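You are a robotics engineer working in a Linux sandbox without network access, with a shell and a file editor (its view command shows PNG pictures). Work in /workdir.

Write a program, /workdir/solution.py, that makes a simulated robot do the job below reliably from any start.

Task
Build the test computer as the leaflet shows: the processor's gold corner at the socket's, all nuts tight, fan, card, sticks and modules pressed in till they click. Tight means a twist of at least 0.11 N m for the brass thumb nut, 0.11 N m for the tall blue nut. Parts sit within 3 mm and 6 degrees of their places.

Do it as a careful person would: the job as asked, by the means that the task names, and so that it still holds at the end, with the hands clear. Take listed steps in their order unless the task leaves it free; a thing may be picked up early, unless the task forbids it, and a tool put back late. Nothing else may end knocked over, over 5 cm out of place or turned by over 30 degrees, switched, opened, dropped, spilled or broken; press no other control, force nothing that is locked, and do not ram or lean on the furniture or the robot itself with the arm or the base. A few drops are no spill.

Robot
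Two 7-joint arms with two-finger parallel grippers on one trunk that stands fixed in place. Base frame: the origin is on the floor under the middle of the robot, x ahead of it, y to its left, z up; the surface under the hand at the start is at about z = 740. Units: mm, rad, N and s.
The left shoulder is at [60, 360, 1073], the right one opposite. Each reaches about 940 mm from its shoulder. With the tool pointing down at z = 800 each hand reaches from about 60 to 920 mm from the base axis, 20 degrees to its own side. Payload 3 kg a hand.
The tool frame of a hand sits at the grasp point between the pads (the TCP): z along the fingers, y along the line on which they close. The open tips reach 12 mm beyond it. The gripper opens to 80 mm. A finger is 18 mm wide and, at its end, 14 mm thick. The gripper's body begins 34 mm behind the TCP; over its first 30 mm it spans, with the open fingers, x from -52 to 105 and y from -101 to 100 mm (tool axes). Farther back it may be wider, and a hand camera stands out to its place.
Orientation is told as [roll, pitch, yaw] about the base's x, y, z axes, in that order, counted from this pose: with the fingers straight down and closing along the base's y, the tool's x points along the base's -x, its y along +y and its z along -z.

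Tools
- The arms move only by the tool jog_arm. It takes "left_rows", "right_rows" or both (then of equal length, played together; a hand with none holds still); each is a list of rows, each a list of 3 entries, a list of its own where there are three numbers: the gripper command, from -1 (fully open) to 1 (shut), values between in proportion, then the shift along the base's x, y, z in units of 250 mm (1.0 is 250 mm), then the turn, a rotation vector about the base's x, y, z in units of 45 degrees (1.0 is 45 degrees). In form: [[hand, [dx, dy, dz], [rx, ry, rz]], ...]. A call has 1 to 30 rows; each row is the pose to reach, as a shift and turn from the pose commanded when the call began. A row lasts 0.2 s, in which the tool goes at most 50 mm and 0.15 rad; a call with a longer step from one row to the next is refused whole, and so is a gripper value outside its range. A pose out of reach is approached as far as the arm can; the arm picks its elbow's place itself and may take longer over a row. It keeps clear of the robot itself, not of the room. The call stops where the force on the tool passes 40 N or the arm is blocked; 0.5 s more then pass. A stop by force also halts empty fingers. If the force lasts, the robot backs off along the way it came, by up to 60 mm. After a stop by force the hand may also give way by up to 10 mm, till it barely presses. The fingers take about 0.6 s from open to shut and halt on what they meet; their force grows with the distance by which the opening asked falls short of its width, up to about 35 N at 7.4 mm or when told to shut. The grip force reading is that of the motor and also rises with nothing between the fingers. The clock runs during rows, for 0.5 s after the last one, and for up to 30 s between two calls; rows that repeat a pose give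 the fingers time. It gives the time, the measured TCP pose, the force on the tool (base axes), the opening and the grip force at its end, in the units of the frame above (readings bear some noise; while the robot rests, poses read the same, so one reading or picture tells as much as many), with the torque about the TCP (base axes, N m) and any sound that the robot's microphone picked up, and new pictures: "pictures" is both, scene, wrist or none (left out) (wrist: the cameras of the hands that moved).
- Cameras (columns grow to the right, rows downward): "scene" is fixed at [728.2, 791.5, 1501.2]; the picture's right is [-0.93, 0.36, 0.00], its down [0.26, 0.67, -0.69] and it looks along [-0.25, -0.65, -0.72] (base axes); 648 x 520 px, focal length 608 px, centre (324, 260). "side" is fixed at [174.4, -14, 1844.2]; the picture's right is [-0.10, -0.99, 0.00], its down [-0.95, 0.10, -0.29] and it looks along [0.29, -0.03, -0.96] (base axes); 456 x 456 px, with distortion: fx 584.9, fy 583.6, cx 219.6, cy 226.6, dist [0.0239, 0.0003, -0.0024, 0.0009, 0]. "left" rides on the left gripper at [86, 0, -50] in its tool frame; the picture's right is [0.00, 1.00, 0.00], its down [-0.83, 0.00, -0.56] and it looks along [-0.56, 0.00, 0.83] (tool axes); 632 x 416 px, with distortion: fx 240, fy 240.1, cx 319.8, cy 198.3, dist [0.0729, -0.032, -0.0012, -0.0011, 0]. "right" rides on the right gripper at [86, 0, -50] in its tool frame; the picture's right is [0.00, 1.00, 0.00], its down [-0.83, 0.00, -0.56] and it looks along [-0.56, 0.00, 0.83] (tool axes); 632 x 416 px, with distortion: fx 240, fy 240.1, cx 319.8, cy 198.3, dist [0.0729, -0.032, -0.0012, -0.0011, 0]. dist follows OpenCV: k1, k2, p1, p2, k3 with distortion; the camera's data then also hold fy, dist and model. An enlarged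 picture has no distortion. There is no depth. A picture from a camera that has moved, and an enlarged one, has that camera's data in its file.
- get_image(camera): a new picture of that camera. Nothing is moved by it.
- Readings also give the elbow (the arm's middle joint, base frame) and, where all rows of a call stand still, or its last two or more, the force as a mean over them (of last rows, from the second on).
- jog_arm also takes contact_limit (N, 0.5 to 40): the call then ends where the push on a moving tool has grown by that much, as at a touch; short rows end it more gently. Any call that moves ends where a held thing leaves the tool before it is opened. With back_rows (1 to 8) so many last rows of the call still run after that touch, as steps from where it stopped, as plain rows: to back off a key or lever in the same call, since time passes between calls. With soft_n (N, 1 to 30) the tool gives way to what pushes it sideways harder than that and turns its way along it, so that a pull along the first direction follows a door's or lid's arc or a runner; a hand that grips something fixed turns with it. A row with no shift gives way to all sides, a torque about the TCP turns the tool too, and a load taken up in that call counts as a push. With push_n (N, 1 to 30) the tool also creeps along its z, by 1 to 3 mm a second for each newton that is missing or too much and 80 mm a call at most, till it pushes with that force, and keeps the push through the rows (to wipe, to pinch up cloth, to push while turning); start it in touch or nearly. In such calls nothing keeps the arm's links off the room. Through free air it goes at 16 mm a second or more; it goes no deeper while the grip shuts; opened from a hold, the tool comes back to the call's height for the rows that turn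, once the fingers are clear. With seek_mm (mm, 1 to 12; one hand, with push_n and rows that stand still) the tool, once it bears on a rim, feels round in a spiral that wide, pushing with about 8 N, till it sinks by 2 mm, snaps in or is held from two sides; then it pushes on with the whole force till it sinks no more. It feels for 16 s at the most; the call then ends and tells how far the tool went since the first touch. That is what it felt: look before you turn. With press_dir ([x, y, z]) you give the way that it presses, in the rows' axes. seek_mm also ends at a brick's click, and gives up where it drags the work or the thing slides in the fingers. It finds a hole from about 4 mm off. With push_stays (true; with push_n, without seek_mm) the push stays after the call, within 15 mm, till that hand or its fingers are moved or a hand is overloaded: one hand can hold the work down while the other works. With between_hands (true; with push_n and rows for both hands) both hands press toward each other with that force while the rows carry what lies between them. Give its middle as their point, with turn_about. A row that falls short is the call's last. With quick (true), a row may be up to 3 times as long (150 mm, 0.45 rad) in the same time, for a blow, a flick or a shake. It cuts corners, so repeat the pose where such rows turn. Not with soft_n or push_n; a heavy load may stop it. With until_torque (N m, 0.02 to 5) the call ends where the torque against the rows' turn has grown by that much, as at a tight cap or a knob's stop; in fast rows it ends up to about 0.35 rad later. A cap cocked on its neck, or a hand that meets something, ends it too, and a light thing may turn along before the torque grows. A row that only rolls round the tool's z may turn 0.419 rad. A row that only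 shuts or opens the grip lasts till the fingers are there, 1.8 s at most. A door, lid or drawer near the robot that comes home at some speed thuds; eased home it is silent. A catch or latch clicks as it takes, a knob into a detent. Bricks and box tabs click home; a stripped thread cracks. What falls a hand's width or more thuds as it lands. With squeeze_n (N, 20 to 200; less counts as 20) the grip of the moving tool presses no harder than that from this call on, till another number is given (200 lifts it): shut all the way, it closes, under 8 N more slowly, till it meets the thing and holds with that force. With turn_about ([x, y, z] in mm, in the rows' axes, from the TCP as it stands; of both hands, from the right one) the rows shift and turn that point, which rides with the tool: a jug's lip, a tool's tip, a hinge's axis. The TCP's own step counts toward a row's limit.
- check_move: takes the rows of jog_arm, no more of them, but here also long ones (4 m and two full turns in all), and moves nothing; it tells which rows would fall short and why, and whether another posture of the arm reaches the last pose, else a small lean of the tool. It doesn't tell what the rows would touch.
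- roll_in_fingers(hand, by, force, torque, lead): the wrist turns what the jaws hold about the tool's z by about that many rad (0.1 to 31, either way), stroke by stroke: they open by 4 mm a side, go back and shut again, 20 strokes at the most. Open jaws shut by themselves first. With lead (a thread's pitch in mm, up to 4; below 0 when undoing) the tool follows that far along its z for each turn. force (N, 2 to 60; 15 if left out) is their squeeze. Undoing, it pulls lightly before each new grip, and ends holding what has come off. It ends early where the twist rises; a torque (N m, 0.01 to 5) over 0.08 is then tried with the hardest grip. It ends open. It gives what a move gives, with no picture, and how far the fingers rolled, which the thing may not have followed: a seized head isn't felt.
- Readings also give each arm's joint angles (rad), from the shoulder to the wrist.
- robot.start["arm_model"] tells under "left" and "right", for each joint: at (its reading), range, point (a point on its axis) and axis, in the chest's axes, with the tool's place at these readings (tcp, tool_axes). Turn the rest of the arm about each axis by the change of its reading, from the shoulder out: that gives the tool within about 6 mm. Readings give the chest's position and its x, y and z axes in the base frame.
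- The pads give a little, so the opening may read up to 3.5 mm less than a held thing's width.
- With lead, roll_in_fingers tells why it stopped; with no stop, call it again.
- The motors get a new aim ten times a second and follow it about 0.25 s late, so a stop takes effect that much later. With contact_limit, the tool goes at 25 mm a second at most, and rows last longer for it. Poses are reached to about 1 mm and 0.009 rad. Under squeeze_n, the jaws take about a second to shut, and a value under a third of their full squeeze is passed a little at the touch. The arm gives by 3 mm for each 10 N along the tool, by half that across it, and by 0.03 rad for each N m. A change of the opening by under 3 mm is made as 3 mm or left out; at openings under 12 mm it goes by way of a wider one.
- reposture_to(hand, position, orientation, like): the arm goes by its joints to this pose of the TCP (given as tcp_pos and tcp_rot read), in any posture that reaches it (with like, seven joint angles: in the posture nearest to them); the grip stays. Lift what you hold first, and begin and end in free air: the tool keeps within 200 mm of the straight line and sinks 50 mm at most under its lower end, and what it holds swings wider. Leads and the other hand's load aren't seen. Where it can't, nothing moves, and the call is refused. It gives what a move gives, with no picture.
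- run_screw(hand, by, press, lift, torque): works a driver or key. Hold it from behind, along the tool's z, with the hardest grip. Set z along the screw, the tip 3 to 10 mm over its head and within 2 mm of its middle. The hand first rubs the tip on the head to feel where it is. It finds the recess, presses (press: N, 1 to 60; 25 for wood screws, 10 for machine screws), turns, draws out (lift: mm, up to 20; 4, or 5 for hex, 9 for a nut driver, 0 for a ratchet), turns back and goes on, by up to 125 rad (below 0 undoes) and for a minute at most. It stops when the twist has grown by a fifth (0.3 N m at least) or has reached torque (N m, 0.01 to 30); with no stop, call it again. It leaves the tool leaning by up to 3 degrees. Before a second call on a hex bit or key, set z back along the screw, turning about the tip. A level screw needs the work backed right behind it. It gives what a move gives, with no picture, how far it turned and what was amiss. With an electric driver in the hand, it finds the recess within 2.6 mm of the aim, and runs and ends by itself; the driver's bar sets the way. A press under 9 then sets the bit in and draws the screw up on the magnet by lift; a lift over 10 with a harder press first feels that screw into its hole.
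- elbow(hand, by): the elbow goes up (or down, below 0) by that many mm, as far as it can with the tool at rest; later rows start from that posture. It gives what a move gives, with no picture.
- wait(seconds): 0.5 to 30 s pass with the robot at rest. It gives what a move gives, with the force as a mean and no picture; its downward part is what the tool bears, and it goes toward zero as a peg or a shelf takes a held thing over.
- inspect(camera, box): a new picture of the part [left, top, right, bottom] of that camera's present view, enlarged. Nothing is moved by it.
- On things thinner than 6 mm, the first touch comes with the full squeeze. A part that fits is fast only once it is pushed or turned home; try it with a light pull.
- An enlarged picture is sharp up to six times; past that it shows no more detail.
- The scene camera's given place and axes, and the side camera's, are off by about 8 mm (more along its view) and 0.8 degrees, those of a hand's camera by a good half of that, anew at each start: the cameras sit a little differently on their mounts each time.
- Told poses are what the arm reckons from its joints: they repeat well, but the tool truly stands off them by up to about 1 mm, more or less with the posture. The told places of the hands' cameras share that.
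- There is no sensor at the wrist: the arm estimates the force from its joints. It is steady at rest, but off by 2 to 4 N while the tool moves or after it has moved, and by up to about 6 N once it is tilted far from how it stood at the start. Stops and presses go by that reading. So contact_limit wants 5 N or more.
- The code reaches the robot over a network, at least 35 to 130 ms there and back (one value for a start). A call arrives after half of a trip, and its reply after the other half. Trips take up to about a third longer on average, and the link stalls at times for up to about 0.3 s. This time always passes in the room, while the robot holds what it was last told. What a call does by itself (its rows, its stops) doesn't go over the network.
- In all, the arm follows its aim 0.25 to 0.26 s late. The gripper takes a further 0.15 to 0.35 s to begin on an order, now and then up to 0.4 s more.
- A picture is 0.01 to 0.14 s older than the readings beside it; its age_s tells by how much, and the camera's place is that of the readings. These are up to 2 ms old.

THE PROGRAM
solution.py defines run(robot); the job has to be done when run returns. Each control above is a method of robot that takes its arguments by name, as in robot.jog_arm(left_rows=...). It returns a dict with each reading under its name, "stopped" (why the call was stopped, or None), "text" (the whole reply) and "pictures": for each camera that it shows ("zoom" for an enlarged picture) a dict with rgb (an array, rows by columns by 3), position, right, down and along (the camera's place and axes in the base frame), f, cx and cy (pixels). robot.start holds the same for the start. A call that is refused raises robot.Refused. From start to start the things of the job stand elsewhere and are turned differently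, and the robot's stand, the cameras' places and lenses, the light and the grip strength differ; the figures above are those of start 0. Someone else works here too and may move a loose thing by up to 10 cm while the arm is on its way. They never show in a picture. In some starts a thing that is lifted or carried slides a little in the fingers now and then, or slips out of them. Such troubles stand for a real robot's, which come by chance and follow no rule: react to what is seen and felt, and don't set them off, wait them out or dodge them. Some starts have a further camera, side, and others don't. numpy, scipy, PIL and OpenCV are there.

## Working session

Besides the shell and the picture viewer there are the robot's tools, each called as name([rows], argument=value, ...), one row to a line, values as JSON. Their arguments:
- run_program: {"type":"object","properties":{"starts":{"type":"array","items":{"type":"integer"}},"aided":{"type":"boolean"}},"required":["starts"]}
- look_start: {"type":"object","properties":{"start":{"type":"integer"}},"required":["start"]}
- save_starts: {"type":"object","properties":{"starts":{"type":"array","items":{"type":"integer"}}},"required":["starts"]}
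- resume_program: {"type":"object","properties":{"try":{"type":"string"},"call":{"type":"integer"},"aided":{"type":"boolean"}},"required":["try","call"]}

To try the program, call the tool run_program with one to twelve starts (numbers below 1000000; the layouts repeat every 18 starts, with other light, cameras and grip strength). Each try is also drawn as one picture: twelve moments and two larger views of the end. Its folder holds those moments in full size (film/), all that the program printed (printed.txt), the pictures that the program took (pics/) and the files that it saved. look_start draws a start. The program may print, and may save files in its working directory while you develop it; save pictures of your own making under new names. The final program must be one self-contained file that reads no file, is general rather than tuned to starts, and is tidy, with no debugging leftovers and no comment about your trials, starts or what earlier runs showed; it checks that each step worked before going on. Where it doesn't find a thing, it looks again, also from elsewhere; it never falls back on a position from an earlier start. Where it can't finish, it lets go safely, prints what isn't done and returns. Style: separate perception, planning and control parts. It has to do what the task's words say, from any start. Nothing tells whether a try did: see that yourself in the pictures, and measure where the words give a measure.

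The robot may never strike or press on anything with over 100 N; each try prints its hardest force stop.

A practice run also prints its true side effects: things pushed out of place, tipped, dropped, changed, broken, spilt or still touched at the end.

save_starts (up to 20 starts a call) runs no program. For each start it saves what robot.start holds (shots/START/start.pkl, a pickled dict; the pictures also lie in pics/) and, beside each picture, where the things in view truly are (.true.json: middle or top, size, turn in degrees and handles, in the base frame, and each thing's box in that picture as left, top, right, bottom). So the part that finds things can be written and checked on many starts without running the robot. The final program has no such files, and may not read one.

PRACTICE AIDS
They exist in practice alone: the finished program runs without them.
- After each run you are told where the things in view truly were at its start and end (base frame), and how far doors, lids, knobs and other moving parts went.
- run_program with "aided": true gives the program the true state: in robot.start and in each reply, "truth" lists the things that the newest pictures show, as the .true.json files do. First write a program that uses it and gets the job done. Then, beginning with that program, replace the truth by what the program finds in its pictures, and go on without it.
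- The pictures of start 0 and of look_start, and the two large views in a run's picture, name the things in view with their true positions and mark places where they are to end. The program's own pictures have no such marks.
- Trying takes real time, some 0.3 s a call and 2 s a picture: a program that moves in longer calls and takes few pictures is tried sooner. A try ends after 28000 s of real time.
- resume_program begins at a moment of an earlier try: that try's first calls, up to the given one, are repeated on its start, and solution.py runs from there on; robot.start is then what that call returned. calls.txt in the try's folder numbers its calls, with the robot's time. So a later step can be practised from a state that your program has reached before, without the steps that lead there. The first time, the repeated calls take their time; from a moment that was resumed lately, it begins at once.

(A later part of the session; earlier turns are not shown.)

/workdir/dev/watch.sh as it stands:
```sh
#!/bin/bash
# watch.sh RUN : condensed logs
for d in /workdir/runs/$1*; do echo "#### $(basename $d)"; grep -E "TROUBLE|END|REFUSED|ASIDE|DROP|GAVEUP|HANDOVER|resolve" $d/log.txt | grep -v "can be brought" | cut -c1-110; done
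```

run_program(starts=[144,145,146,147,148,149,150,151,152,154,159,161], aided=true)

```text
start 144: the program ran to its end; ended at 1488 s after 750 calls; force stops 0; side effects: none; picture: runs/028_start144/film.png
truly, at the start (base frame, mm): small mainboard middle [594.0, 414.0, 769.0], turned 40.0 degrees; orange board spacer middle [519.0, 255.0, 747.0], turned 14.0 degrees; orange board spacer middle [687.0, 189.0, 747.0], turned -91.0 degrees; orange board spacer middle [483.0, 198.0, 747.0], turned 45.0 degrees; small processor middle [573.0, -160.0, 757.0], turned -90.0 degrees; heat sink middle [474.0, -277.0, 755.0], turned -102.0 degrees; brass thumb nut middle [549.0, 182.0, 747.0], turned 173.0 degrees; brass thumb nut middle [439.0, 43.0, 747.0], turned -76.0 degrees; brass thumb nut middle [458.0, 104.0, 747.0], turned 125.0 degrees; brass thumb nut middle [499.0, 10.0, 747.0], turned 23.0 degrees; tall blue nut middle [430.0, -81.0, 749.0], turned -16.0 degrees; tall blue nut middle [448.0, -34.0, 749.0], turned -148.0 degrees; white sink fan middle [564.0, -283.0, 752.0], turned 117.0 degrees; blue memory stick middle [717.0, -285.0, 762.0], turned -90.0 degrees; blue memory stick middle [675.0, -285.0, 762.0], turned -90.0 degrees; green network card middle [675.0, -152.0, 776.0], turned -90.0 degrees
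truly, at the end (base frame, mm): small mainboard middle [624.0, 28.0, 797.0], turned -90.0 degrees; orange board spacer middle [699.0, 124.0, 775.0], turned 25.0 degrees; orange board spacer middle [700.0, -69.0, 775.0], turned -95.0 degrees; orange board spacer middle [547.0, -68.0, 775.0], turned -16.0 degrees; small processor middle [623.0, 10.0, 790.0], turned -90.0 degrees; heat sink middle [624.0, 9.0, 808.0], turned -90.0 degrees; brass thumb nut middle [700.0, 123.0, 791.0], turned 151.0 degrees; brass thumb nut middle [699.0, -69.0, 791.0], turned -150.0 degrees; brass thumb nut middle [547.0, -68.0, 791.0], turned -3.0 degrees; brass thumb nut middle [548.0, 124.0, 791.0], turned -90.0 degrees; tall blue nut middle [623.0, -40.0, 817.0], turned -83.0 degrees; tall blue nut middle [624.0, 60.0, 817.0], turned -61.0 degrees; white sink fan middle [624.0, 9.0, 827.0], turned 180.0 degrees; blue memory stick middle [577.0, 10.0, 803.0], turned -90.0 degrees; blue memory stick middle [669.0, 9.0, 803.0], turned -90.0 degrees; green network card middle [624.0, 101.0, 817.0], turned -90.0 degrees
The computer is built.

start 145: the program ran to its end; ended at 1623 s after 804 calls; force stops 0; side effects: none; picture: runs/028_start145/film.png
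truly, at the start (base frame, mm): small mainboard middle [542.0, 294.0, 772.0], turned 114.0 degrees; orange board spacer middle [570.0, 160.0, 747.0], turned 84.0 degrees; orange board spacer middle [439.0, 121.0, 747.0], turned 81.0 degrees; small processor middle [573.0, -210.0, 757.0], turned -90.0 degrees; heat sink middle [548.0, -500.0, 755.0], turned 69.0 degrees; brass thumb nut middle [447.0, 271.0, 747.0], turned 149.0 degrees; brass thumb nut middle [469.0, 164.0, 747.0], turned -169.0 degrees; brass thumb nut middle [464.0, 20.0, 747.0], turned 5.0 degrees; brass thumb nut middle [506.0, 41.0, 747.0], turned -32.0 degrees; tall blue nut middle [466.0, -64.0, 755.0], turned -110.0 degrees; tall blue nut middle [462.0, -150.0, 749.0], turned 85.0 degrees; white sink fan middle [572.0, -297.0, 752.0], turned -81.0 degrees; blue memory stick middle [717.0, -335.0, 762.0], turned -90.0 degrees; blue memory stick middle [675.0, -335.0, 762.0], turned -90.0 degrees; green network card middle [675.0, -202.0, 776.0], turned -90.0 degrees; yellow power module middle [623.0, -370.0, 764.0], turned -90.0 degrees
truly, at the end (base frame, mm): small mainboard middle [624.0, -21.0, 797.0], turned -91.0 degrees; orange board spacer middle [698.0, -117.0, 775.0], turned -22.0 degrees; orange board spacer middle [546.0, -115.0, 775.0], turned 97.0 degrees; orange board spacer middle [701.0, 75.0, 775.0], turned 80.0 degrees; small processor middle [623.0, -38.0, 790.0], turned -91.0 degrees; heat sink middle [624.0, -39.0, 808.0], turned -91.0 degrees; brass thumb nut middle [547.0, -115.0, 791.0], turned 61.0 degrees; brass thumb nut middle [549.0, 77.0, 791.0], turned 165.0 degrees; brass thumb nut middle [701.0, 75.0, 791.0], turned -46.0 degrees; brass thumb nut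 middle [699.0, -117.0, 791.0], turned -6.0 degrees; tall blue nut middle [625.0, 11.0, 817.0], turned -118.0 degrees; tall blue nut middle [623.0, -89.0, 817.0], turned 35.0 degrees; white sink fan middle [624.0, -39.0, 827.0], turned 0.0 degrees; blue memory stick middle [578.0, -38.0, 803.0], turned -91.0 degrees; blue memory stick middle [670.0, -40.0, 803.0], turned -91.0 degrees; green network card middle [626.0, 54.0, 817.0], turned -91.0 degrees
Trouble: the brass nut is not tight.
The computer is built.

start 146: the program ran to its end; ended at 1523 s after 749 calls; force stops 1, the hardest at 40 N; side effects: none; picture: runs/028_start146/film.png
truly, at the start (base frame, mm): small mainboard middle [699.0, 326.0, 770.0], turned -81.0 degrees; orange board spacer middle [495.0, 168.0, 747.0], turned -155.0 degrees; orange board spacer middle [468.0, 384.0, 747.0], turned 166.0 degrees; orange board spacer middle [430.0, 31.0, 747.0], turned 138.0 degrees; orange board spacer middle [515.0, 222.0, 747.0], turned -162.0 degrees; small processor middle [574.0, -211.0, 757.0], turned -85.0 degrees; heat sink middle [464.0, -296.0, 755.0], turned 179.0 degrees; brass thumb nut middle [559.0, 161.0, 747.0], turned -106.0 degrees; brass thumb nut middle [485.0, 51.0, 747.0], turned -118.0 degrees; brass thumb nut middle [428.0, -22.0, 747.0], turned -108.0 degrees; brass thumb nut middle [484.0, 102.0, 747.0], turned -95.0 degrees; tall blue nut middle [499.0, -122.0, 749.0], turned -102.0 degrees; tall blue nut middle [482.0, -179.0, 749.0], turned 131.0 degrees; white sink fan middle [571.0, -314.0, 752.0], turned -86.0 degrees; blue memory stick middle [717.0, -335.0, 762.0], turned -90.0 degrees; blue memory stick middle [675.0, -335.0, 762.0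], turned -90.0 degrees
truly, at the end (base frame, mm): small mainboard middle [626.0, -20.0, 797.0], turned -90.0 degrees; orange board spacer middle [700.0, -117.0, 775.0], turned 160.0 degrees; orange board spacer middle [549.0, -116.0, 775.0], turned 120.0 degrees; orange board spacer middle [702.0, 76.0, 775.0], turned -148.0 degrees; orange board spacer middle [550.0, 76.0, 775.0], turned -179.0 degrees; small processor middle [626.0, -37.0, 790.0], turned -90.0 degrees; heat sink middle [626.0, -37.0, 808.0], turned -90.0 degrees; brass thumb nut middle [701.0, 76.0, 791.0], turned -90.0 degrees; brass thumb nut middle [549.0, 76.0, 791.0], turned 154.0 degrees; brass thumb nut middle [549.0, -116.0, 791.0], turned -150.0 degrees; brass thumb nut middle [701.0, -116.0, 791.0], turned -173.0 degrees; tall blue nut middle [625.0, -88.0, 817.0], turned 0.0 degrees; tall blue nut middle [626.0, 12.0, 817.0], turned -71.0 degrees; white sink fan middle [626.0, -37.0, 827.0], turned 0.0 degrees; blue memory stick middle [580.0, -37.0, 803.0], turned -90.0 degrees; blue memory stick middle [672.0, -38.0, 803.0], turned -90.0 degrees
The computer is built.

start 147: the program ran to its end; ended at 1646 s after 831 calls; force stops 1, the hardest at 47 N; side effects: none; picture: runs/028_start147/film.png
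truly, at the start (base frame, mm): small mainboard middle [484.0, 242.0, 771.0], turned -10.0 degrees; orange board spacer middle [677.0, 195.0, 747.0], turned 171.0 degrees; orange board spacer middle [553.0, 365.0, 747.0], turned -87.0 degrees; orange board spacer middle [407.0, 341.0, 747.0], turned -119.0 degrees; small processor middle [523.0, -210.0, 757.0], turned -90.0 degrees; heat sink middle [417.0, -283.0, 755.0], turned -41.0 degrees; brass thumb nut middle [443.0, 108.0, 747.0], turned -78.0 degrees; brass thumb nut middle [457.0, 69.0, 747.0], turned -96.0 degrees; brass thumb nut middle [409.0, 60.0, 747.0], turned -56.0 degrees; brass thumb nut middle [455.0, -9.0, 747.0], turned 113.0 degrees; tall blue nut middle [448.0, -56.0, 755.0], turned -68.0 degrees; tall blue nut middle [422.0, -146.0, 749.0], turned 171.0 degrees; white sink fan middle [520.0, -300.0, 752.0], turned -90.0 degrees; blue memory stick middle [667.0, -335.0, 762.0], turned -90.0 degrees; blue memory stick middle [625.0, -335.0, 762.0], turned -90.0 degrees; green network card middle [625.0, -202.0, 776.0], turned -90.0 degrees
truly, at the end (base frame, mm): small mainboard middle [576.0, -20.0, 797.0], turned -90.0 degrees; orange board spacer middle [651.0, -117.0, 775.0], turned 170.0 degrees; orange board spacer middle [652.0, 75.0, 775.0], turned -12.0 degrees; orange board spacer middle [499.0, -116.0, 775.0], turned 165.0 degrees; small processor middle [575.0, -38.0, 790.0], turned -90.0 degrees; heat sink middle [576.0, -38.0, 808.0], turned 90.0 degrees; brass thumb nut middle [651.0, -117.0, 791.0], turned 177.0 degrees; brass thumb nut middle [499.0, 76.0, 791.0], turned 149.0 degrees; brass thumb nut middle [651.0, 75.0, 791.0], turned -114.0 degrees; brass thumb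 nut middle [499.0, -116.0, 791.0], turned 117.0 degrees; tall blue nut middle [576.0, 12.0, 817.0], turned -139.0 degrees; tall blue nut middle [575.0, -88.0, 817.0], turned -77.0 degrees; white sink fan middle [576.0, -38.0, 827.0], turned 0.0 degrees; blue memory stick middle [621.0, -38.0, 803.0], turned -90.0 degrees; blue memory stick middle [529.0, -38.0, 803.0], turned -90.0 degrees; green network card middle [576.0, 54.0, 817.0], turned -91.0 degrees
Trouble: the right hand did not arrive: stopped in row 3 (right hand): the force on the tool passed its limit at 47 N (the readings are from after the stop); the commanded pose is now the measured one.
Trouble: the yellow module has slid too far to be handed over.
The computer is built.

start 148: the program ran to its end; ended at 1406 s after 707 calls; force stops 0; side effects: none; picture: runs/028_start148/film.png
truly, at the start (base frame, mm): small mainboard middle [658.0, 381.0, 772.0], turned 160.0 degrees; orange board spacer middle [674.0, 184.0, 747.0], turned 101.0 degrees; orange board spacer middle [560.0, 170.0, 747.0], turned 20.0 degrees; orange board spacer middle [482.0, 265.0, 747.0], turned -75.0 degrees; orange board spacer middle [807.0, 385.0, 747.0], turned -117.0 degrees; small processor middle [623.0, -160.0, 757.0], turned -90.0 degrees; heat sink middle [513.0, -330.0, 755.0], turned 109.0 degrees; brass thumb nut middle [601.0, 200.0, 747.0], turned -174.0 degrees; brass thumb nut middle [511.0, 40.0, 747.0], turned -104.0 degrees; brass thumb nut middle [499.0, 175.0, 747.0], turned -56.0 degrees; brass thumb nut middle [560.0, 98.0, 747.0], turned -101.0 degrees; tall blue nut middle [466.0, 41.0, 749.0], turned 121.0 degrees; tall blue nut middle [524.0, -103.0, 749.0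], turned -9.0 degrees; white sink fan middle [622.0, -226.0, 752.0], turned -98.0 degrees; blue memory stick middle [767.0, -285.0, 762.0], turned -90.0 degrees; blue memory stick middle [725.0, -285.0, 762.0], turned -90.0 degrees
truly, at the end (base frame, mm): small mainboard middle [671.0, 33.0, 797.0], turned -90.0 degrees; orange board spacer middle [595.0, -63.0, 775.0], turned 86.0 degrees; orange board spacer middle [748.0, -64.0, 775.0], turned -85.0 degrees; orange board spacer middle [597.0, 129.0, 775.0], turned -100.0 degrees; orange board spacer middle [749.0, 128.0, 775.0], turned -71.0 degrees; small processor middle [671.0, 14.0, 790.0], turned -90.0 degrees; heat sink middle [671.0, 14.0, 808.0], turned 89.0 degrees; brass thumb nut middle [748.0, 128.0, 791.0], turned 151.0 degrees; brass thumb nut middle [747.0, -64.0, 791.0], turned -124.0 degrees; brass thumb nut middle [596.0, 129.0, 791.0], turned -122.0 degrees; brass thumb nut middle [595.0, -63.0, 791.0], turned 119.0 degrees; tall blue nut middle [672.0, 65.0, 817.0], turned 24.0 degrees; tall blue nut middle [671.0, -35.0, 817.0], turned 38.0 degrees; white sink fan middle [671.0, 14.0, 827.0], turned -1.0 degrees; blue memory stick middle [625.0, 15.0, 803.0], turned -90.0 degrees; blue memory stick middle [717.0, 15.0, 803.0], turned -90.0 degrees
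The computer is built.

start 149: the program ran to its end; ended at 1648 s after 785 calls; force stops 0; side effects: none; picture: runs/028_start149/film.png
truly, at the start (base frame, mm): small mainboard middle [582.0, 303.0, 768.0], turned -161.0 degrees; orange board spacer middle [637.0, 204.0, 747.0], turned -93.0 degrees; orange board spacer middle [557.0, 412.0, 747.0], turned -145.0 degrees; orange board spacer middle [524.0, 385.0, 747.0], turned 165.0 degrees; orange board spacer middle [610.0, 451.0, 747.0], turned -9.0 degrees; small processor middle [623.0, -160.0, 757.0], turned -90.0 degrees; heat sink middle [510.0, -237.0, 755.0], turned 11.0 degrees; brass thumb nut middle [471.0, 164.0, 747.0], turned 177.0 degrees; brass thumb nut middle [466.0, 128.0, 747.0], turned -54.0 degrees; brass thumb nut middle [519.0, 82.0, 747.0], turned 77.0 degrees; brass thumb nut middle [535.0, 15.0, 747.0], turned -90.0 degrees; tall blue nut middle [502.0, -46.0, 749.0], turned 39.0 degrees; tall blue nut middle [510.0, -99.0, 749.0], turned 34.0 degrees; white sink fan middle [620.0, -250.0, 752.0], turned -90.0 degrees; blue memory stick middle [767.0, -285.0, 762.0], turned -90.0 degrees; blue memory stick middle [725.0, -285.0, 762.0], turned -90.0 degrees
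truly, at the end (base frame, mm): small mainboard middle [673.0, 31.0, 797.0], turned -91.0 degrees; orange board spacer middle [751.0, 126.0, 775.0], turned -20.0 degrees; orange board spacer middle [596.0, -63.0, 775.0], turned -176.0 degrees; orange board spacer middle [598.0, 128.0, 775.0], turned 138.0 degrees; orange board spacer middle [748.0, -66.0, 775.0], turned 169.0 degrees; small processor middle [673.0, 14.0, 790.0], turned -91.0 degrees; heat sink middle [673.0, 13.0, 808.0], turned 89.0 degrees; brass thumb nut middle [599.0, 128.0, 791.0], turned 111.0 degrees; brass thumb nut middle [596.0, -64.0, 791.0], turned -94.0 degrees; brass thumb nut middle [748.0, -66.0, 791.0], turned 51.0 degrees; brass thumb nut middle [751.0, 126.0, 791.0], turned -3.0 degrees; tall blue nut middle [674.0, 63.0, 817.0], turned 33.0 degrees; tall blue nut middle [672.0, -37.0, 817.0], turned 33.0 degrees; white sink fan middle [673.0, 13.0, 827.0], turned 0.0 degrees; blue memory stick middle [627.0, 14.0, 803.0], turned -91.0 degrees; blue memory stick middle [719.0, 12.0, 803.0], turned -91.0 degrees
Trouble: the spacer is not where it was.
The computer is built.

start 150: the program ran to its end; ended at 1493 s after 750 calls; force stops 2, the hardest at 40 N; side effects: none; picture: runs/028_start150/film.png
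truly, at the start (base frame, mm): small mainboard middle [454.0, 246.0, 765.0], turned 89.0 degrees; orange board spacer middle [568.0, 76.0, 747.0], turned 127.0 degrees; orange board spacer middle [404.0, 114.0, 747.0], turned 77.0 degrees; orange board spacer middle [669.0, 200.0, 747.0], turned -137.0 degrees; orange board spacer middle [383.0, 6.0, 747.0], turned -43.0 degrees; small processor middle [523.0, -260.0, 757.0], turned -90.0 degrees; heat sink middle [408.0, -328.0, 755.0], turned 125.0 degrees; brass thumb nut middle [504.0, 94.0, 747.0], turned 163.0 degrees; brass thumb nut middle [457.0, 48.0, 747.0], turned -26.0 degrees; brass thumb nut middle [446.0, -36.0, 747.0], turned -86.0 degrees; brass thumb nut middle [415.0, 43.0, 747.0], turned -1.0 degrees; tall blue nut middle [451.0, -181.0, 749.0], turned -45.0 degrees; tall blue nut middle [365.0, -121.0, 749.0], turned 76.0 degrees; white sink fan middle [524.0, -376.0, 752.0], turned -93.0 degrees; blue memory stick middle [667.0, -385.0, 762.0], turned -90.0 degrees; blue memory stick middle [625.0, -385.0, 762.0], turned -90.0 degrees
truly, at the end (base frame, mm): small mainboard middle [573.0, -71.0, 797.0], turned -89.0 degrees; orange board spacer middle [650.0, -167.0, 775.0], turned 38.0 degrees; orange board spacer middle [496.0, 23.0, 775.0], turned 77.0 degrees; orange board spacer middle [648.0, 25.0, 775.0], turned -150.0 degrees; orange board spacer middle [498.0, -169.0, 775.0], turned -88.0 degrees; small processor middle [573.0, -90.0, 790.0], turned -89.0 degrees; heat sink middle [574.0, -89.0, 808.0], turned -89.0 degrees; brass thumb nut middle [647.0, 25.0, 791.0], turned 153.0 degrees; brass thumb nut middle [650.0, -167.0, 791.0], turned -169.0 degrees; brass thumb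 nut middle [498.0, -168.0, 791.0], turned -46.0 degrees; brass thumb nut middle [495.0, 24.0, 791.0], turned -65.0 degrees; tall blue nut middle [574.0, -139.0, 817.0], turned -16.0 degrees; tall blue nut middle [573.0, -39.0, 817.0], turned 6.0 degrees; white sink fan middle [574.0, -89.0, 827.0], turned -89.0 degrees; blue memory stick middle [619.0, -89.0, 803.0], turned -89.0 degrees; blue memory stick middle [527.0, -90.0, 803.0], turned -89.0 degrees
The computer is built.

start 151: the program ran to its end; ended at 1899 s after 938 calls; force stops 0; side effects: none; picture: runs/028_start151/film.png
truly, at the start (base frame, mm): small mainboard middle [517.0, 312.0, 768.0], turned -110.0 degrees; orange board spacer middle [399.0, 89.0, 747.0], turned -153.0 degrees; orange board spacer middle [693.0, 225.0, 747.0], turned -109.0 degrees; orange board spacer middle [546.0, 96.0, 747.0], turned -30.0 degrees; small processor middle [528.0, -259.0, 757.0], turned -84.0 degrees; heat sink middle [411.0, -292.0, 755.0], turned -85.0 degrees; brass thumb nut middle [389.0, -23.0, 747.0], turned 42.0 degrees; brass thumb nut middle [392.0, 23.0, 747.0], turned -103.0 degrees; brass thumb nut middle [449.0, 27.0, 747.0], turned -25.0 degrees; brass thumb nut middle [417.0, -87.0, 747.0], turned -72.0 degrees; tall blue nut middle [462.0, -149.0, 749.0], turned 35.0 degrees; tall blue nut middle [404.0, -156.0, 749.0], turned 90.0 degrees; white sink fan middle [495.0, -368.0, 752.0], turned 77.0 degrees; blue memory stick middle [667.0, -385.0, 762.0], turned -90.0 degrees; blue memory stick middle [625.0, -385.0, 762.0], turned -90.0 degrees; green network card middle [625.0, -252.0, 776.0], turned -90.0 degrees
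truly, at the end (base frame, mm): small mainboard middle [573.0, -69.0, 797.0], turned -91.0 degrees; orange board spacer middle [499.0, 27.0, 775.0], turned -167.0 degrees; orange board spacer middle [650.0, 26.0, 775.0], turned -50.0 degrees; orange board spacer middle [497.0, -164.0, 775.0], turned 157.0 degrees; orange board spacer middle [648.0, -166.0, 775.0], turned -112.0 degrees; small processor middle [569.0, -79.0, 793.0], turned -86.0 degrees; heat sink middle [411.0, -292.0, 755.0], turned -85.0 degrees; brass thumb nut middle [496.0, -165.0, 791.0], turned 37.0 degrees; brass thumb nut middle [498.0, 27.0, 791.0], turned -158.0 degrees; brass thumb nut middle [648.0, -166.0, 791.0], turned -155.0 degrees; brass thumb nut middle [650.0, 26.0, 791.0], turned -10.0 degrees; tall blue nut middle [462.0, -149.0, 749.0], turned 35.0 degrees; tall blue nut middle [404.0, -156.0, 749.0], turned 90.0 degrees; white sink fan middle [495.0, -368.0, 752.0], turned 77.0 degrees; blue memory stick middle [667.0, -385.0, 762.0], turned -90.0 degrees; blue memory stick middle [625.0, -385.0, 762.0], turned -90.0 degrees
Trouble: the processor slipped out of the fingers.
Trouble: the processor is not in its place.
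Trouble: no processor is to be seen.
Trouble: no processor is to be seen.
Trouble: no processor is to be seen.
Trouble: no processor is to be seen.
Trouble: no processor is to be seen.
Trouble: no processor is to be seen.
Trouble: no processor is to be seen.
Trouble: no processor is to be seen.
Trouble: no processor is to be seen.
Trouble: no processor is to be seen.
Stopped: the processor does not get to its place.
Not done: processor, heat sink, blue nut, blue nut, fan, memory stick, memory stick, network card, red module, purple module, yellow module

start 152: the program ran to its end; ended at 1662 s after 837 calls; force stops 0; side effects: none; picture: runs/028_start152/film.png
truly, at the start (base frame, mm): small mainboard middle [738.0, 298.0, 772.0], turned 93.0 degrees; orange board spacer middle [593.0, 97.0, 747.0], turned 107.0 degrees; orange board spacer middle [541.0, 351.0, 747.0], turned -45.0 degrees; orange board spacer middle [549.0, -62.0, 747.0], turned 51.0 degrees; small processor middle [674.0, -213.0, 757.0], turned -89.0 degrees; heat sink middle [574.0, -272.0, 755.0], turned 89.0 degrees; brass thumb nut middle [567.0, 227.0, 747.0], turned 164.0 degrees; brass thumb nut middle [524.0, 73.0, 747.0], turned -57.0 degrees; brass thumb nut middle [582.0, -121.0, 747.0], turned -98.0 degrees; brass thumb nut middle [599.0, -71.0, 747.0], turned 39.0 degrees; tall blue nut middle [538.0, -131.0, 749.0], turned -118.0 degrees; tall blue nut middle [598.0, -181.0, 749.0], turned 18.0 degrees; white sink fan middle [665.0, -309.0, 752.0], turned -88.0 degrees; blue memory stick middle [817.0, -335.0, 762.0], turned -90.0 degrees; blue memory stick middle [775.0, -335.0, 762.0], turned -90.0 degrees; green network card middle [775.0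, -202.0, 776.0], turned -90.0 degrees
truly, at the end (base frame, mm): small mainboard middle [723.0, -21.0, 797.0], turned -91.0 degrees; orange board spacer middle [647.0, -116.0, 775.0], turned 41.0 degrees; orange board spacer middle [798.0, -118.0, 775.0], turned 1.0 degrees; orange board spacer middle [647.0, 75.0, 775.0], turned -90.0 degrees; orange board spacer middle [800.0, 74.0, 775.0], turned 155.0 degrees; small processor middle [723.0, -38.0, 790.0], turned -90.0 degrees; heat sink middle [724.0, -40.0, 808.0], turned 89.0 degrees; brass thumb nut middle [647.0, -117.0, 791.0], turned 110.0 degrees; brass thumb nut middle [799.0, -118.0, 791.0], turned -122.0 degrees; brass thumb nut middle [648.0, 75.0, 791.0], turned -74.0 degrees; brass thumb nut middle [800.0, 74.0, 791.0], turned 14.0 degrees; tall blue nut middle [722.0, -89.0, 817.0], turned -176.0 degrees; tall blue nut middle [723.0, 11.0, 817.0], turned 49.0 degrees; white sink fan middle [724.0, -40.0, 827.0], turned -1.0 degrees; blue memory stick middle [677.0, -38.0, 803.0], turned -91.0 degrees; blue memory stick middle [769.0, -39.0, 803.0], turned -91.0 degrees
Trouble: the brass nut is not where it was.
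Trouble: the build is not where it was.
Trouble: the yellow module has slid too far to be handed over.
The computer is built.

start 154: the program ran to its end; ended at 1847 s after 886 calls; force stops 0; side effects: none; picture: runs/028_start154/film.png
truly, at the start (base frame, mm): small mainboard middle [740.0, 210.0, 772.0], turned -2.0 degrees; orange board spacer middle [597.0, 26.0, 747.0], turned 100.0 degrees; orange board spacer middle [626.0, 264.0, 747.0], turned -132.0 degrees; orange board spacer middle [611.0, 70.0, 747.0], turned -154.0 degrees; orange board spacer middle [553.0, -62.0, 747.0], turned 94.0 degrees; small processor middle [673.0, -310.0, 757.0], turned -90.0 degrees; heat sink middle [558.0, -426.0, 755.0], turned 90.0 degrees; brass thumb nut middle [683.0, 43.0, 747.0], turned -144.0 degrees; brass thumb nut middle [546.0, -130.0, 747.0], turned 20.0 degrees; brass thumb nut middle [602.0, -32.0, 747.0], turned -5.0 degrees; brass thumb nut middle [590.0, -177.0, 747.0], turned 93.0 degrees; tall blue nut middle [538.0, -187.0, 749.0], turned 66.0 degrees; tall blue nut middle [587.0, -312.0, 749.0], turned -8.0 degrees; white sink fan middle [671.0, -378.0, 752.0], turned -90.0 degrees; blue memory stick middle [817.0, -435.0, 762.0], turned -90.0 degrees; blue memory stick middle [775.0, -435.0, 762.0], turned -90.0 degrees
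truly, at the end (base frame, mm): small mainboard middle [723.0, -119.0, 797.0], turned -90.0 degrees; orange board spacer middle [798.0, -216.0, 775.0], turned 25.0 degrees; orange board spacer middle [647.0, -216.0, 775.0], turned -177.0 degrees; orange board spacer middle [800.0, -24.0, 775.0], turned 130.0 degrees; orange board spacer middle [647.0, -23.0, 775.0], turned 109.0 degrees; small processor middle [724.0, -137.0, 790.0], turned -91.0 degrees; heat sink middle [723.0, -138.0, 808.0], turned 90.0 degrees; brass thumb nut middle [799.0, -24.0, 791.0], turned 121.0 degrees; brass thumb nut middle [647.0, -23.0, 791.0], turned 77.0 degrees; brass thumb nut middle [798.0, -216.0, 791.0], turned -139.0 degrees; brass thumb nut middle [646.0, -215.0, 791.0], turned 130.0 degrees; tall blue nut middle [723.0, -187.0, 817.0], turned 37.0 degrees; tall blue nut middle [723.0, -87.0, 817.0], turned 142.0 degrees; white sink fan middle [723.0, -138.0, 827.0], turned -1.0 degrees; blue memory stick middle [677.0, -137.0, 803.0], turned -90.0 degrees; blue memory stick middle [769.0, -137.0, 803.0], turned -90.0 degrees
Trouble: the brass nut is not tight.
Trouble: the brass nut is not where it was.
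Trouble: the memory stick is not in its place.
The computer is built.

start 159: the program ran to its end; ended at 1719 s after 854 calls; force stops 0; side effects: none; picture: runs/028_start159/film.png
truly, at the start (base frame, mm): small mainboard middle [536.0, 302.0, 768.0], turned -101.0 degrees; orange board spacer middle [552.0, 213.0, 747.0], turned -83.0 degrees; orange board spacer middle [752.0, 157.0, 747.0], turned 110.0 degrees; orange board spacer middle [705.0, 130.0, 747.0], turned 149.0 degrees; small processor middle [623.0, -210.0, 757.0], turned -90.0 degrees; heat sink middle [510.0, -349.0, 755.0], turned 92.0 degrees; brass thumb nut middle [558.0, -40.0, 747.0], turned 71.0 degrees; brass thumb nut middle [631.0, 136.0, 747.0], turned 21.0 degrees; brass thumb nut middle [492.0, 57.0, 747.0], turned 66.0 degrees; brass thumb nut middle [510.0, 1.0, 747.0], turned 180.0 degrees; tall blue nut middle [555.0, 29.0, 755.0], turned -61.0 degrees; tall blue nut middle [498.0, -76.0, 749.0], turned -1.0 degrees; white sink fan middle [604.0, -310.0, 752.0], turned 51.0 degrees; blue memory stick middle [767.0, -335.0, 762.0], turned -90.0 degrees; blue memory stick middle [725.0, -335.0, 762.0], turned -90.0 degrees; green network card middle [725.0, -202.0, 776.0], turned -90.0 degrees
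truly, at the end (base frame, mm): small mainboard middle [673.0, -23.0, 797.0], turned -91.0 degrees; orange board spacer middle [595.0, -117.0, 775.0], turned 19.0 degrees; orange board spacer middle [599.0, 74.0, 775.0], turned -173.0 degrees; orange board spacer middle [747.0, -120.0, 775.0], turned 110.0 degrees; orange board spacer middle [751.0, 71.0, 775.0], turned -168.0 degrees; small processor middle [672.0, -41.0, 790.0], turned -91.0 degrees; heat sink middle [673.0, -42.0, 808.0], turned 88.0 degrees; brass thumb nut middle [595.0, -118.0, 791.0], turned 105.0 degrees; brass thumb nut middle [751.0, 71.0, 791.0], turned 2.0 degrees; brass thumb nut middle [747.0, -121.0, 791.0], turned -16.0 degrees; brass thumb nut middle [599.0, 74.0, 791.0], turned -148.0 degrees; tall blue nut middle [674.0, 9.0, 817.0], turned -32.0 degrees; tall blue nut middle [671.0, -91.0, 817.0], turned 36.0 degrees; white sink fan middle [673.0, -42.0, 827.0], turned 88.0 degrees; blue memory stick middle [626.0, -40.0, 803.0], turned -91.0 degrees; blue memory stick middle [718.0, -43.0, 803.0], turned -91.0 degrees
Trouble: the yellow module has slid too far to be handed over.
The computer is built.

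start 161: the program ran to its end; ended at 1924 s after 935 calls; force stops 0; side effects: none; picture: runs/028_start161/film.png
truly, at the start (base frame, mm): small mainboard middle [617.0, 428.0, 768.0], turned 145.0 degrees; orange board spacer middle [642.0, 190.0, 747.0], turned -166.0 degrees; orange board spacer middle [476.0, 325.0, 747.0], turned 133.0 degrees; orange board spacer middle [552.0, 347.0, 747.0], turned 119.0 degrees; orange board spacer middle [559.0, 169.0, 747.0], turned -64.0 degrees; small processor middle [623.0, -160.0, 757.0], turned -90.0 degrees; heat sink middle [521.0, -254.0, 755.0], turned 100.0 degrees; brass thumb nut middle [499.0, 208.0, 747.0], turned 101.0 degrees; brass thumb nut middle [490.0, 87.0, 747.0], turned 169.0 degrees; brass thumb nut middle [495.0, -54.0, 747.0], turned -23.0 degrees; brass thumb nut middle [554.0, 93.0, 747.0], turned -55.0 degrees; tall blue nut middle [547.0, -29.0, 749.0], turned 113.0 degrees; tall blue nut middle [496.0, -149.0, 749.0], turned -131.0 degrees; white sink fan middle [612.0, -265.0, 752.0], turned -87.0 degrees; blue memory stick middle [767.0, -285.0, 762.0], turned -90.0 degrees; blue memory stick middle [725.0, -285.0, 762.0], turned -90.0 degrees
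truly, at the end (base frame, mm): small mainboard middle [673.0, 31.0, 797.0], turned -92.0 degrees; orange board spacer middle [752.0, 124.0, 775.0], turned -125.0 degrees; orange board spacer middle [594.0, -64.0, 775.0], turned 57.0 degrees; orange board spacer middle [599.0, 127.0, 775.0], turned -169.0 degrees; orange board spacer middle [746.0, -68.0, 775.0], turned -170.0 degrees; small processor middle [672.0, 13.0, 790.0], turned -92.0 degrees; heat sink middle [673.0, 13.0, 808.0], turned 88.0 degrees; brass thumb nut middle [599.0, 128.0, 791.0], turned 62.0 degrees; brass thumb nut middle [746.0, -68.0, 791.0], turned 77.0 degrees; brass thumb nut middle [751.0, 124.0, 791.0], turned 18.0 degrees; brass thumb nut middle [594.0, -64.0, 791.0], turned -169.0 degrees; tall blue nut middle [674.0, 63.0, 817.0], turned 48.0 degrees; tall blue nut middle [671.0, -37.0, 817.0], turned -80.0 degrees; white sink fan middle [673.0, 13.0, 827.0], turned -2.0 degrees; blue memory stick middle [626.0, 14.0, 803.0], turned -92.0 degrees; blue memory stick middle [718.0, 11.0, 803.0], turned -92.0 degrees
Trouble: the mainboard slipped out of the fingers.
Trouble: the heat sink slipped out of the fingers.
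Trouble: the red module is not in its place.
Trouble: no red module can be brought to its place.
Trouble: the yellow module slipped out of the fingers.
The computer is built.
```

```bash
cd /workdir && dev/watch.sh 028 | grep -v "no processor" | cut -c1-120; grep -n "passed its limit" runs/028_*/log.txt | cut -c1-200
```

```text
#### 028_start144
[124] TRANSFER mainboard left 0.9 (569,394,772 y-50 p4) -> (648,238,772 y-0 p8) ASIDE [ 0. 32. 15.5]
[484] TRANSFER blue nut right 35.7 (457,-28,753 y33 p5) -> (464,135,753 y-240 p5) ASIDE [-2.9 0. 27.7]
[713] TRANSFER yellow module right 12.0 (533,-418,754 y-267 p2) -> (554,-16,828 y-0 p-0) PLACE HANDOVER [-7.5 
[750] END sim 1488 real 2424 cpu 172
#### 028_start145
[103] TRANSFER mainboard left 2.8 (555,265,774 y24 p1) -> (649,188,772 y-0 p8) ASIDE [ 0. 32. 15.5]
[346] TROUBLE the brass nut is not tight
[804] END sim 1623 real 2511 cpu 138
#### 028_start146
[487] TRANSFER blue nut left 42.8 (500,-124,758 y-191 p2) -> (452,-87,758 y-30 p2) ASIDE [-9.1 -2.7 15.5]
[707] TRANSFER yellow module right 10.8 (484,-475,754 y24 p6) -> (555,-63,828 y-180 p0) PLACE HANDOVER [-7.5 -
[749] END sim 1523 real 2562 cpu 233
#### 028_start147
[103] TRANSFER mainboard left 2.3 (505,314,782 y-10 p7) -> (625,375,781 y-0 p8) ASIDE [ 74.5 -10. 25. ]
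[629] TROUBLE the right hand did not arrive: stopped in row 3 (right hand): the force on the tool passed its l
[639] resolve memory stick True flat [ 666.7 -334.5 762. ] tilt 0 true [([667.0, -335.0, 762.0], 0)]
[770] TRANSFER yellow module right 7.0 (458,-477,754 y41 p6) -> (505,-64,827 y-180 p-0) PLACE HANDOVER [-7.5 0
[793] TROUBLE the yellow module has slid too far to be handed over
[794] TRANSFER yellow module right 18.4 (458,-477,754 y41 p2) -> (505,-64,827 y-0 p0) PLACE HANDOVER [-7.5 0. 
[831] END sim 1646 real 2635 cpu 182
#### 028_start148
[707] END sim 1406 real 2286 cpu 129
#### 028_start149
[129] TROUBLE the spacer is not where it was
[139] resolve spacer True flat [587.9 417.4 747. ] tilt 0 true [([587.0, 418.0, 747.0], 0)]
[720] resolve yellow module True ASKEW [ 678.5 -377. 749.6] tilt 90 true []
[720] TRANSFER yellow module right 31.7 (688,-379,762 y0 p17) -> (529,-355,759 y0 p18) ASIDE [12.3 0. 28.9]
[736] TRANSFER yellow module right 6.0 (507,-355,754 y-0 p10) -> (600,-12,828 y-1 p-4) PLACE HANDOVER [7.4 0. 
[785] END sim 1648 real 2690 cpu 217
#### 028_start150
[480] TRANSFER blue nut left 45.7 (450,-183,758 y-135 p-2) -> (674,358,758 y30 p-2) ASIDE [-9.1 2.7 15.5]
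[710] TRANSFER yellow module right 7.7 (609,-550,755 y46 p14) -> (505,-116,828 y-179 p-8) PLACE HANDOVER [-8.7
[750] END sim 1493 real 2462 cpu 240
#### 028_start151
[123] TRANSFER mainboard left 1.9 (528,343,767 y-20 p6) -> (599,202,772 y-0 p8) ASIDE [ 0. 32. 15.5]
[410] TROUBLE the processor slipped out of the fingers
[424] resolve processor True flat [ 528. -259.4 756.3] tilt 0 true [([527.0, -259.0, 757.0], 0)]
[441] TROUBLE the processor is not in its place
[461] resolve processor False flat [ 599.8 -218.2 742.3] tilt 0 true []
[470] resolve processor False flat [ 527.6 -239.9 747.3] tilt 0 true []
[481] resolve processor False flat [570.1 144.5 758.3] tilt 0 true []
[507] resolve processor False flat [ 542.1 -239.9 747.3] tilt 0 true []
[518] resolve processor False flat [600.1 144.1 758.3] tilt 0 true []
[528] resolve processor False flat [577.2 216. 746.3] tilt 0 true []
[555] resolve processor False flat [584.9 214.9 746.3] tilt 0 true []
[567] resolve processor False flat [ 546.1 -245.3 747.3] tilt 0 true []
[576] resolve processor False flat [ 500.3 -456.1 747.3] tilt 0 true []
[603] resolve processor False flat [ 534.8 -252.1 756.3] tilt 0 true []
[613] resolve processor False flat [571.4 211.1 746.3] tilt 0 true []
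[622] resolve processor False flat [620.1 267.5 758.3] tilt 0 true []
[649] resolve processor False flat [575.3 215.5 746.3] tilt 0 true []
[659] resolve processor False flat [ 500.8 -256.2 747.3] tilt 0 true []
[686] resolve processor False flat [ 542.3 -240.1 747.3] tilt 0 true []
[697] resolve processor False flat [601. 143.8 758.3] tilt 0 true []
[707] resolve processor False flat [577.3 215.9 746.3] tilt 0 true []
[736] resolve processor False flat [584.9 213.9 746.3] tilt 0 true []
[746] resolve processor False flat [ 544.9 -245.7 747.3] tilt 0 true []
[755] resolve processor False flat [ 500.8 -456.2 747.3] tilt 0 true []
[784] resolve processor False flat [ 531.7 -245. 756.3] tilt 0 true []
[794] resolve processor False flat [572.6 211.8 746.3] tilt 0 true []
[803] resolve processor False flat [620.1 267.5 758.3] tilt 0 true []
[830] resolve processor False flat [576.8 218.3 746.3] tilt 0 true []
[840] resolve processor False flat [ 509.6 -258. 756.3] tilt 0 true []
[867] resolve processor False flat [ 543.7 -240. 747.3] tilt 0 true []
[878] resolve processor False flat [600.2 144. 758.3] tilt 0 true []
[888] resolve processor False flat [576.1 216.2 746.3] tilt 0 true []
[917] resolve processor False flat [586. 214.4 746.3] tilt 0 true []
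[927] resolve processor False flat [ 544.5 -245.8 747.3] tilt 0 true []
[936] resolve processor False flat [ 500.6 -451.5 747.3] tilt 0 true []
[938] END sim 1899 real 2339 cpu 423
#### 028_start152
[128] TRANSFER mainboard left 0.4 (738,265,774 y3 p0) -> (663,220,772 y-90 p0) ASIDE [ 0. 32. 15.5]
[254] TROUBLE the brass nut is not where it was
[270] resolve brass nut True flat [524.4 72.9 747.4] tilt 0 true [([524.0, 73.0, 747.0], 0)]
[728] TROUBLE the build is not where it was
[774] TRANSFER yellow module right 11.1 (676,-474,754 y78 p6) -> (653,-65,829 y-1 p4) PLACE HANDOVER [-7.5 0. 
[797] TROUBLE the yellow module has slid too far to be handed over
[798] TRANSFER yellow module right 11.3 (678,-475,754 y-101 p2) -> (653,-65,829 y-181 p-4) PLACE HANDOVER [-7.
[837] END sim 1662 real 2536 cpu 131
#### 028_start154
[339] TROUBLE the brass nut is not tight
[366] TROUBLE the brass nut is not where it was
[378] resolve brass nut True flat [ 606.5 -100.3 747.4] tilt 0 true [([607.0, -100.0, 747.0], 0)]
[532] REFUSED reposture_to was refused: it found no way there; nothing moved
[575] TRANSFER blue nut right 35.6 (530,-201,758 y66 p-29) -> (577,-565,773 y0 p52) ASIDE [-7.1 -0. 32.5]
[689] TROUBLE the memory stick is not in its place
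[703] resolve memory stick True flat [ 772. -139.7 805.5] tilt 10 true [([772.0, -139.0, 806.0], 10)]
[828] TRANSFER yellow module right 30.5 (783,-554,758 y1 p-2) -> (589,-573,758 y-240 p-2) ASIDE [-12. -0. 28.4
[847] TRANSFER yellow module right 10.5 (578,-554,754 y-60 p-2) -> (652,-164,827 y-180 p8) PLACE HANDOVER [-7.
[885] END sim 1846 real 3006 cpu 219
#### 028_start159
[106] TRANSFER mainboard left 1.4 (541,333,768 y-11 p4) -> (663,293,772 y-0 p8) ASIDE [ 0. 32. 15.5]
[779] resolve yellow module True ASKEW [ 672.2 -433.8 749.3] tilt 83 true []
[779] TRANSFER yellow module right 24.9 (671,-436,758 y37 p-1) -> (519,-149,755 y30 p6) ASIDE [ 9. 0. 17.9]
[795] TRANSFER yellow module right 5.7 (510,-156,754 y30 p6) -> (602,-66,828 y-1 p0) PLACE HANDOVER [7.5 0. 6.
[816] TROUBLE the yellow module has slid too far to be handed over
[817] TRANSFER yellow module left 11.5 (510,-156,754 y-150 p2) -> (601,-66,828 y-1 p-4) PLACE HANDOVER [7.5 0.
[854] END sim 1719 real 2788 cpu 173
#### 028_start161
[161] TROUBLE the mainboard slipped out of the fingers
[476] TROUBLE the heat sink slipped out of the fingers
[502] resolve heat sink True ASKEW [674.4 -98.5 769.5] tilt 57 true [([674.0, -98.0, 769.0], 57)]
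[502] TRANSFER heat sink right 29.2 (675,-106,775 y-267 p-13) -> (521,124,764 y-210 p44) ASIDE [ 0. 0. 24.]
[586] TRANSFER blue nut right 43.1 (544,-29,758 y23 p2) -> (503,-84,758 y-0 p2) ASIDE [-9.1 -2.7 15.5]
[788] TROUBLE the red module is not in its place
[807] resolve red module True flat [732. 72.7 803.9] tilt 12 true []
[824] resolve red module True flat [731.7 72.6 803.7] tilt 12 true []
[873] TRANSFER yellow module right 14.4 (567,-420,754 y-27 p-6) -> (602,-12,828 y-2 p-0) PLACE HANDOVER [-7.5 
[883] TROUBLE the yellow module slipped out of the fingers
[897] resolve yellow module True flat [ 576.6 -424.8 746.5] tilt 90 true []
[897] TRANSFER yellow module right 18.0 (567,-420,755 y-27 p14) -> (600,-12,828 y-182 p12) PLACE HANDOVER [8.7
[935] END sim 1924 real 3106 cpu 322
runs/028_start146/log.txt:59:[80] l  12r g0 contact=6 > 701.9 75.9 780.3 | -0.1 0.1 -15.3 | F -0 1 0 T 0.02 0.11 0.09 w 13.3 E 251 1215 stops so far: 1, the hardest at 40 N | row 12: the force on the 
runs/028_start147/log.txt:588:[629] r  3r g15  > 668.9 -282.4 828.9 | -0.8 0.0 90.2 | F -0 1 -1 T -0.12 -0.07 -0.05 w 15.2 E -367 1299 stops so far: 1, the hardest at 47 N | row 3: the force on the to
runs/028_start147/log.txt:589:[629] TROUBLE the right hand did not arrive: stopped in row 3 (right hand): the force on the tool passed its limit at 47 N (the readings are from after the stop); the com
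runs/028_start150/log.txt:59:[80] l  12r g0 contact=6 > 651.6 25.4 780.9 | 0.1 -0.1 -30.1 | F -0 1 4 T -0.15 -0.03 0.06 w 12.6 E 236 1232 stops so far: 1, the hardest at 40 N | row 12: the force on th
runs/028_start150/log.txt:78:[101] r  12r g0 contact=6 > 651.6 -165.8 780.9 | 0.1 0.1 0.5 | F -1 -1 0 T 0.17 -0.07 -0.15 w 13.0 E -278 1270 stops so far: 2, the hardest at 40 N | row 12: the force on 
```

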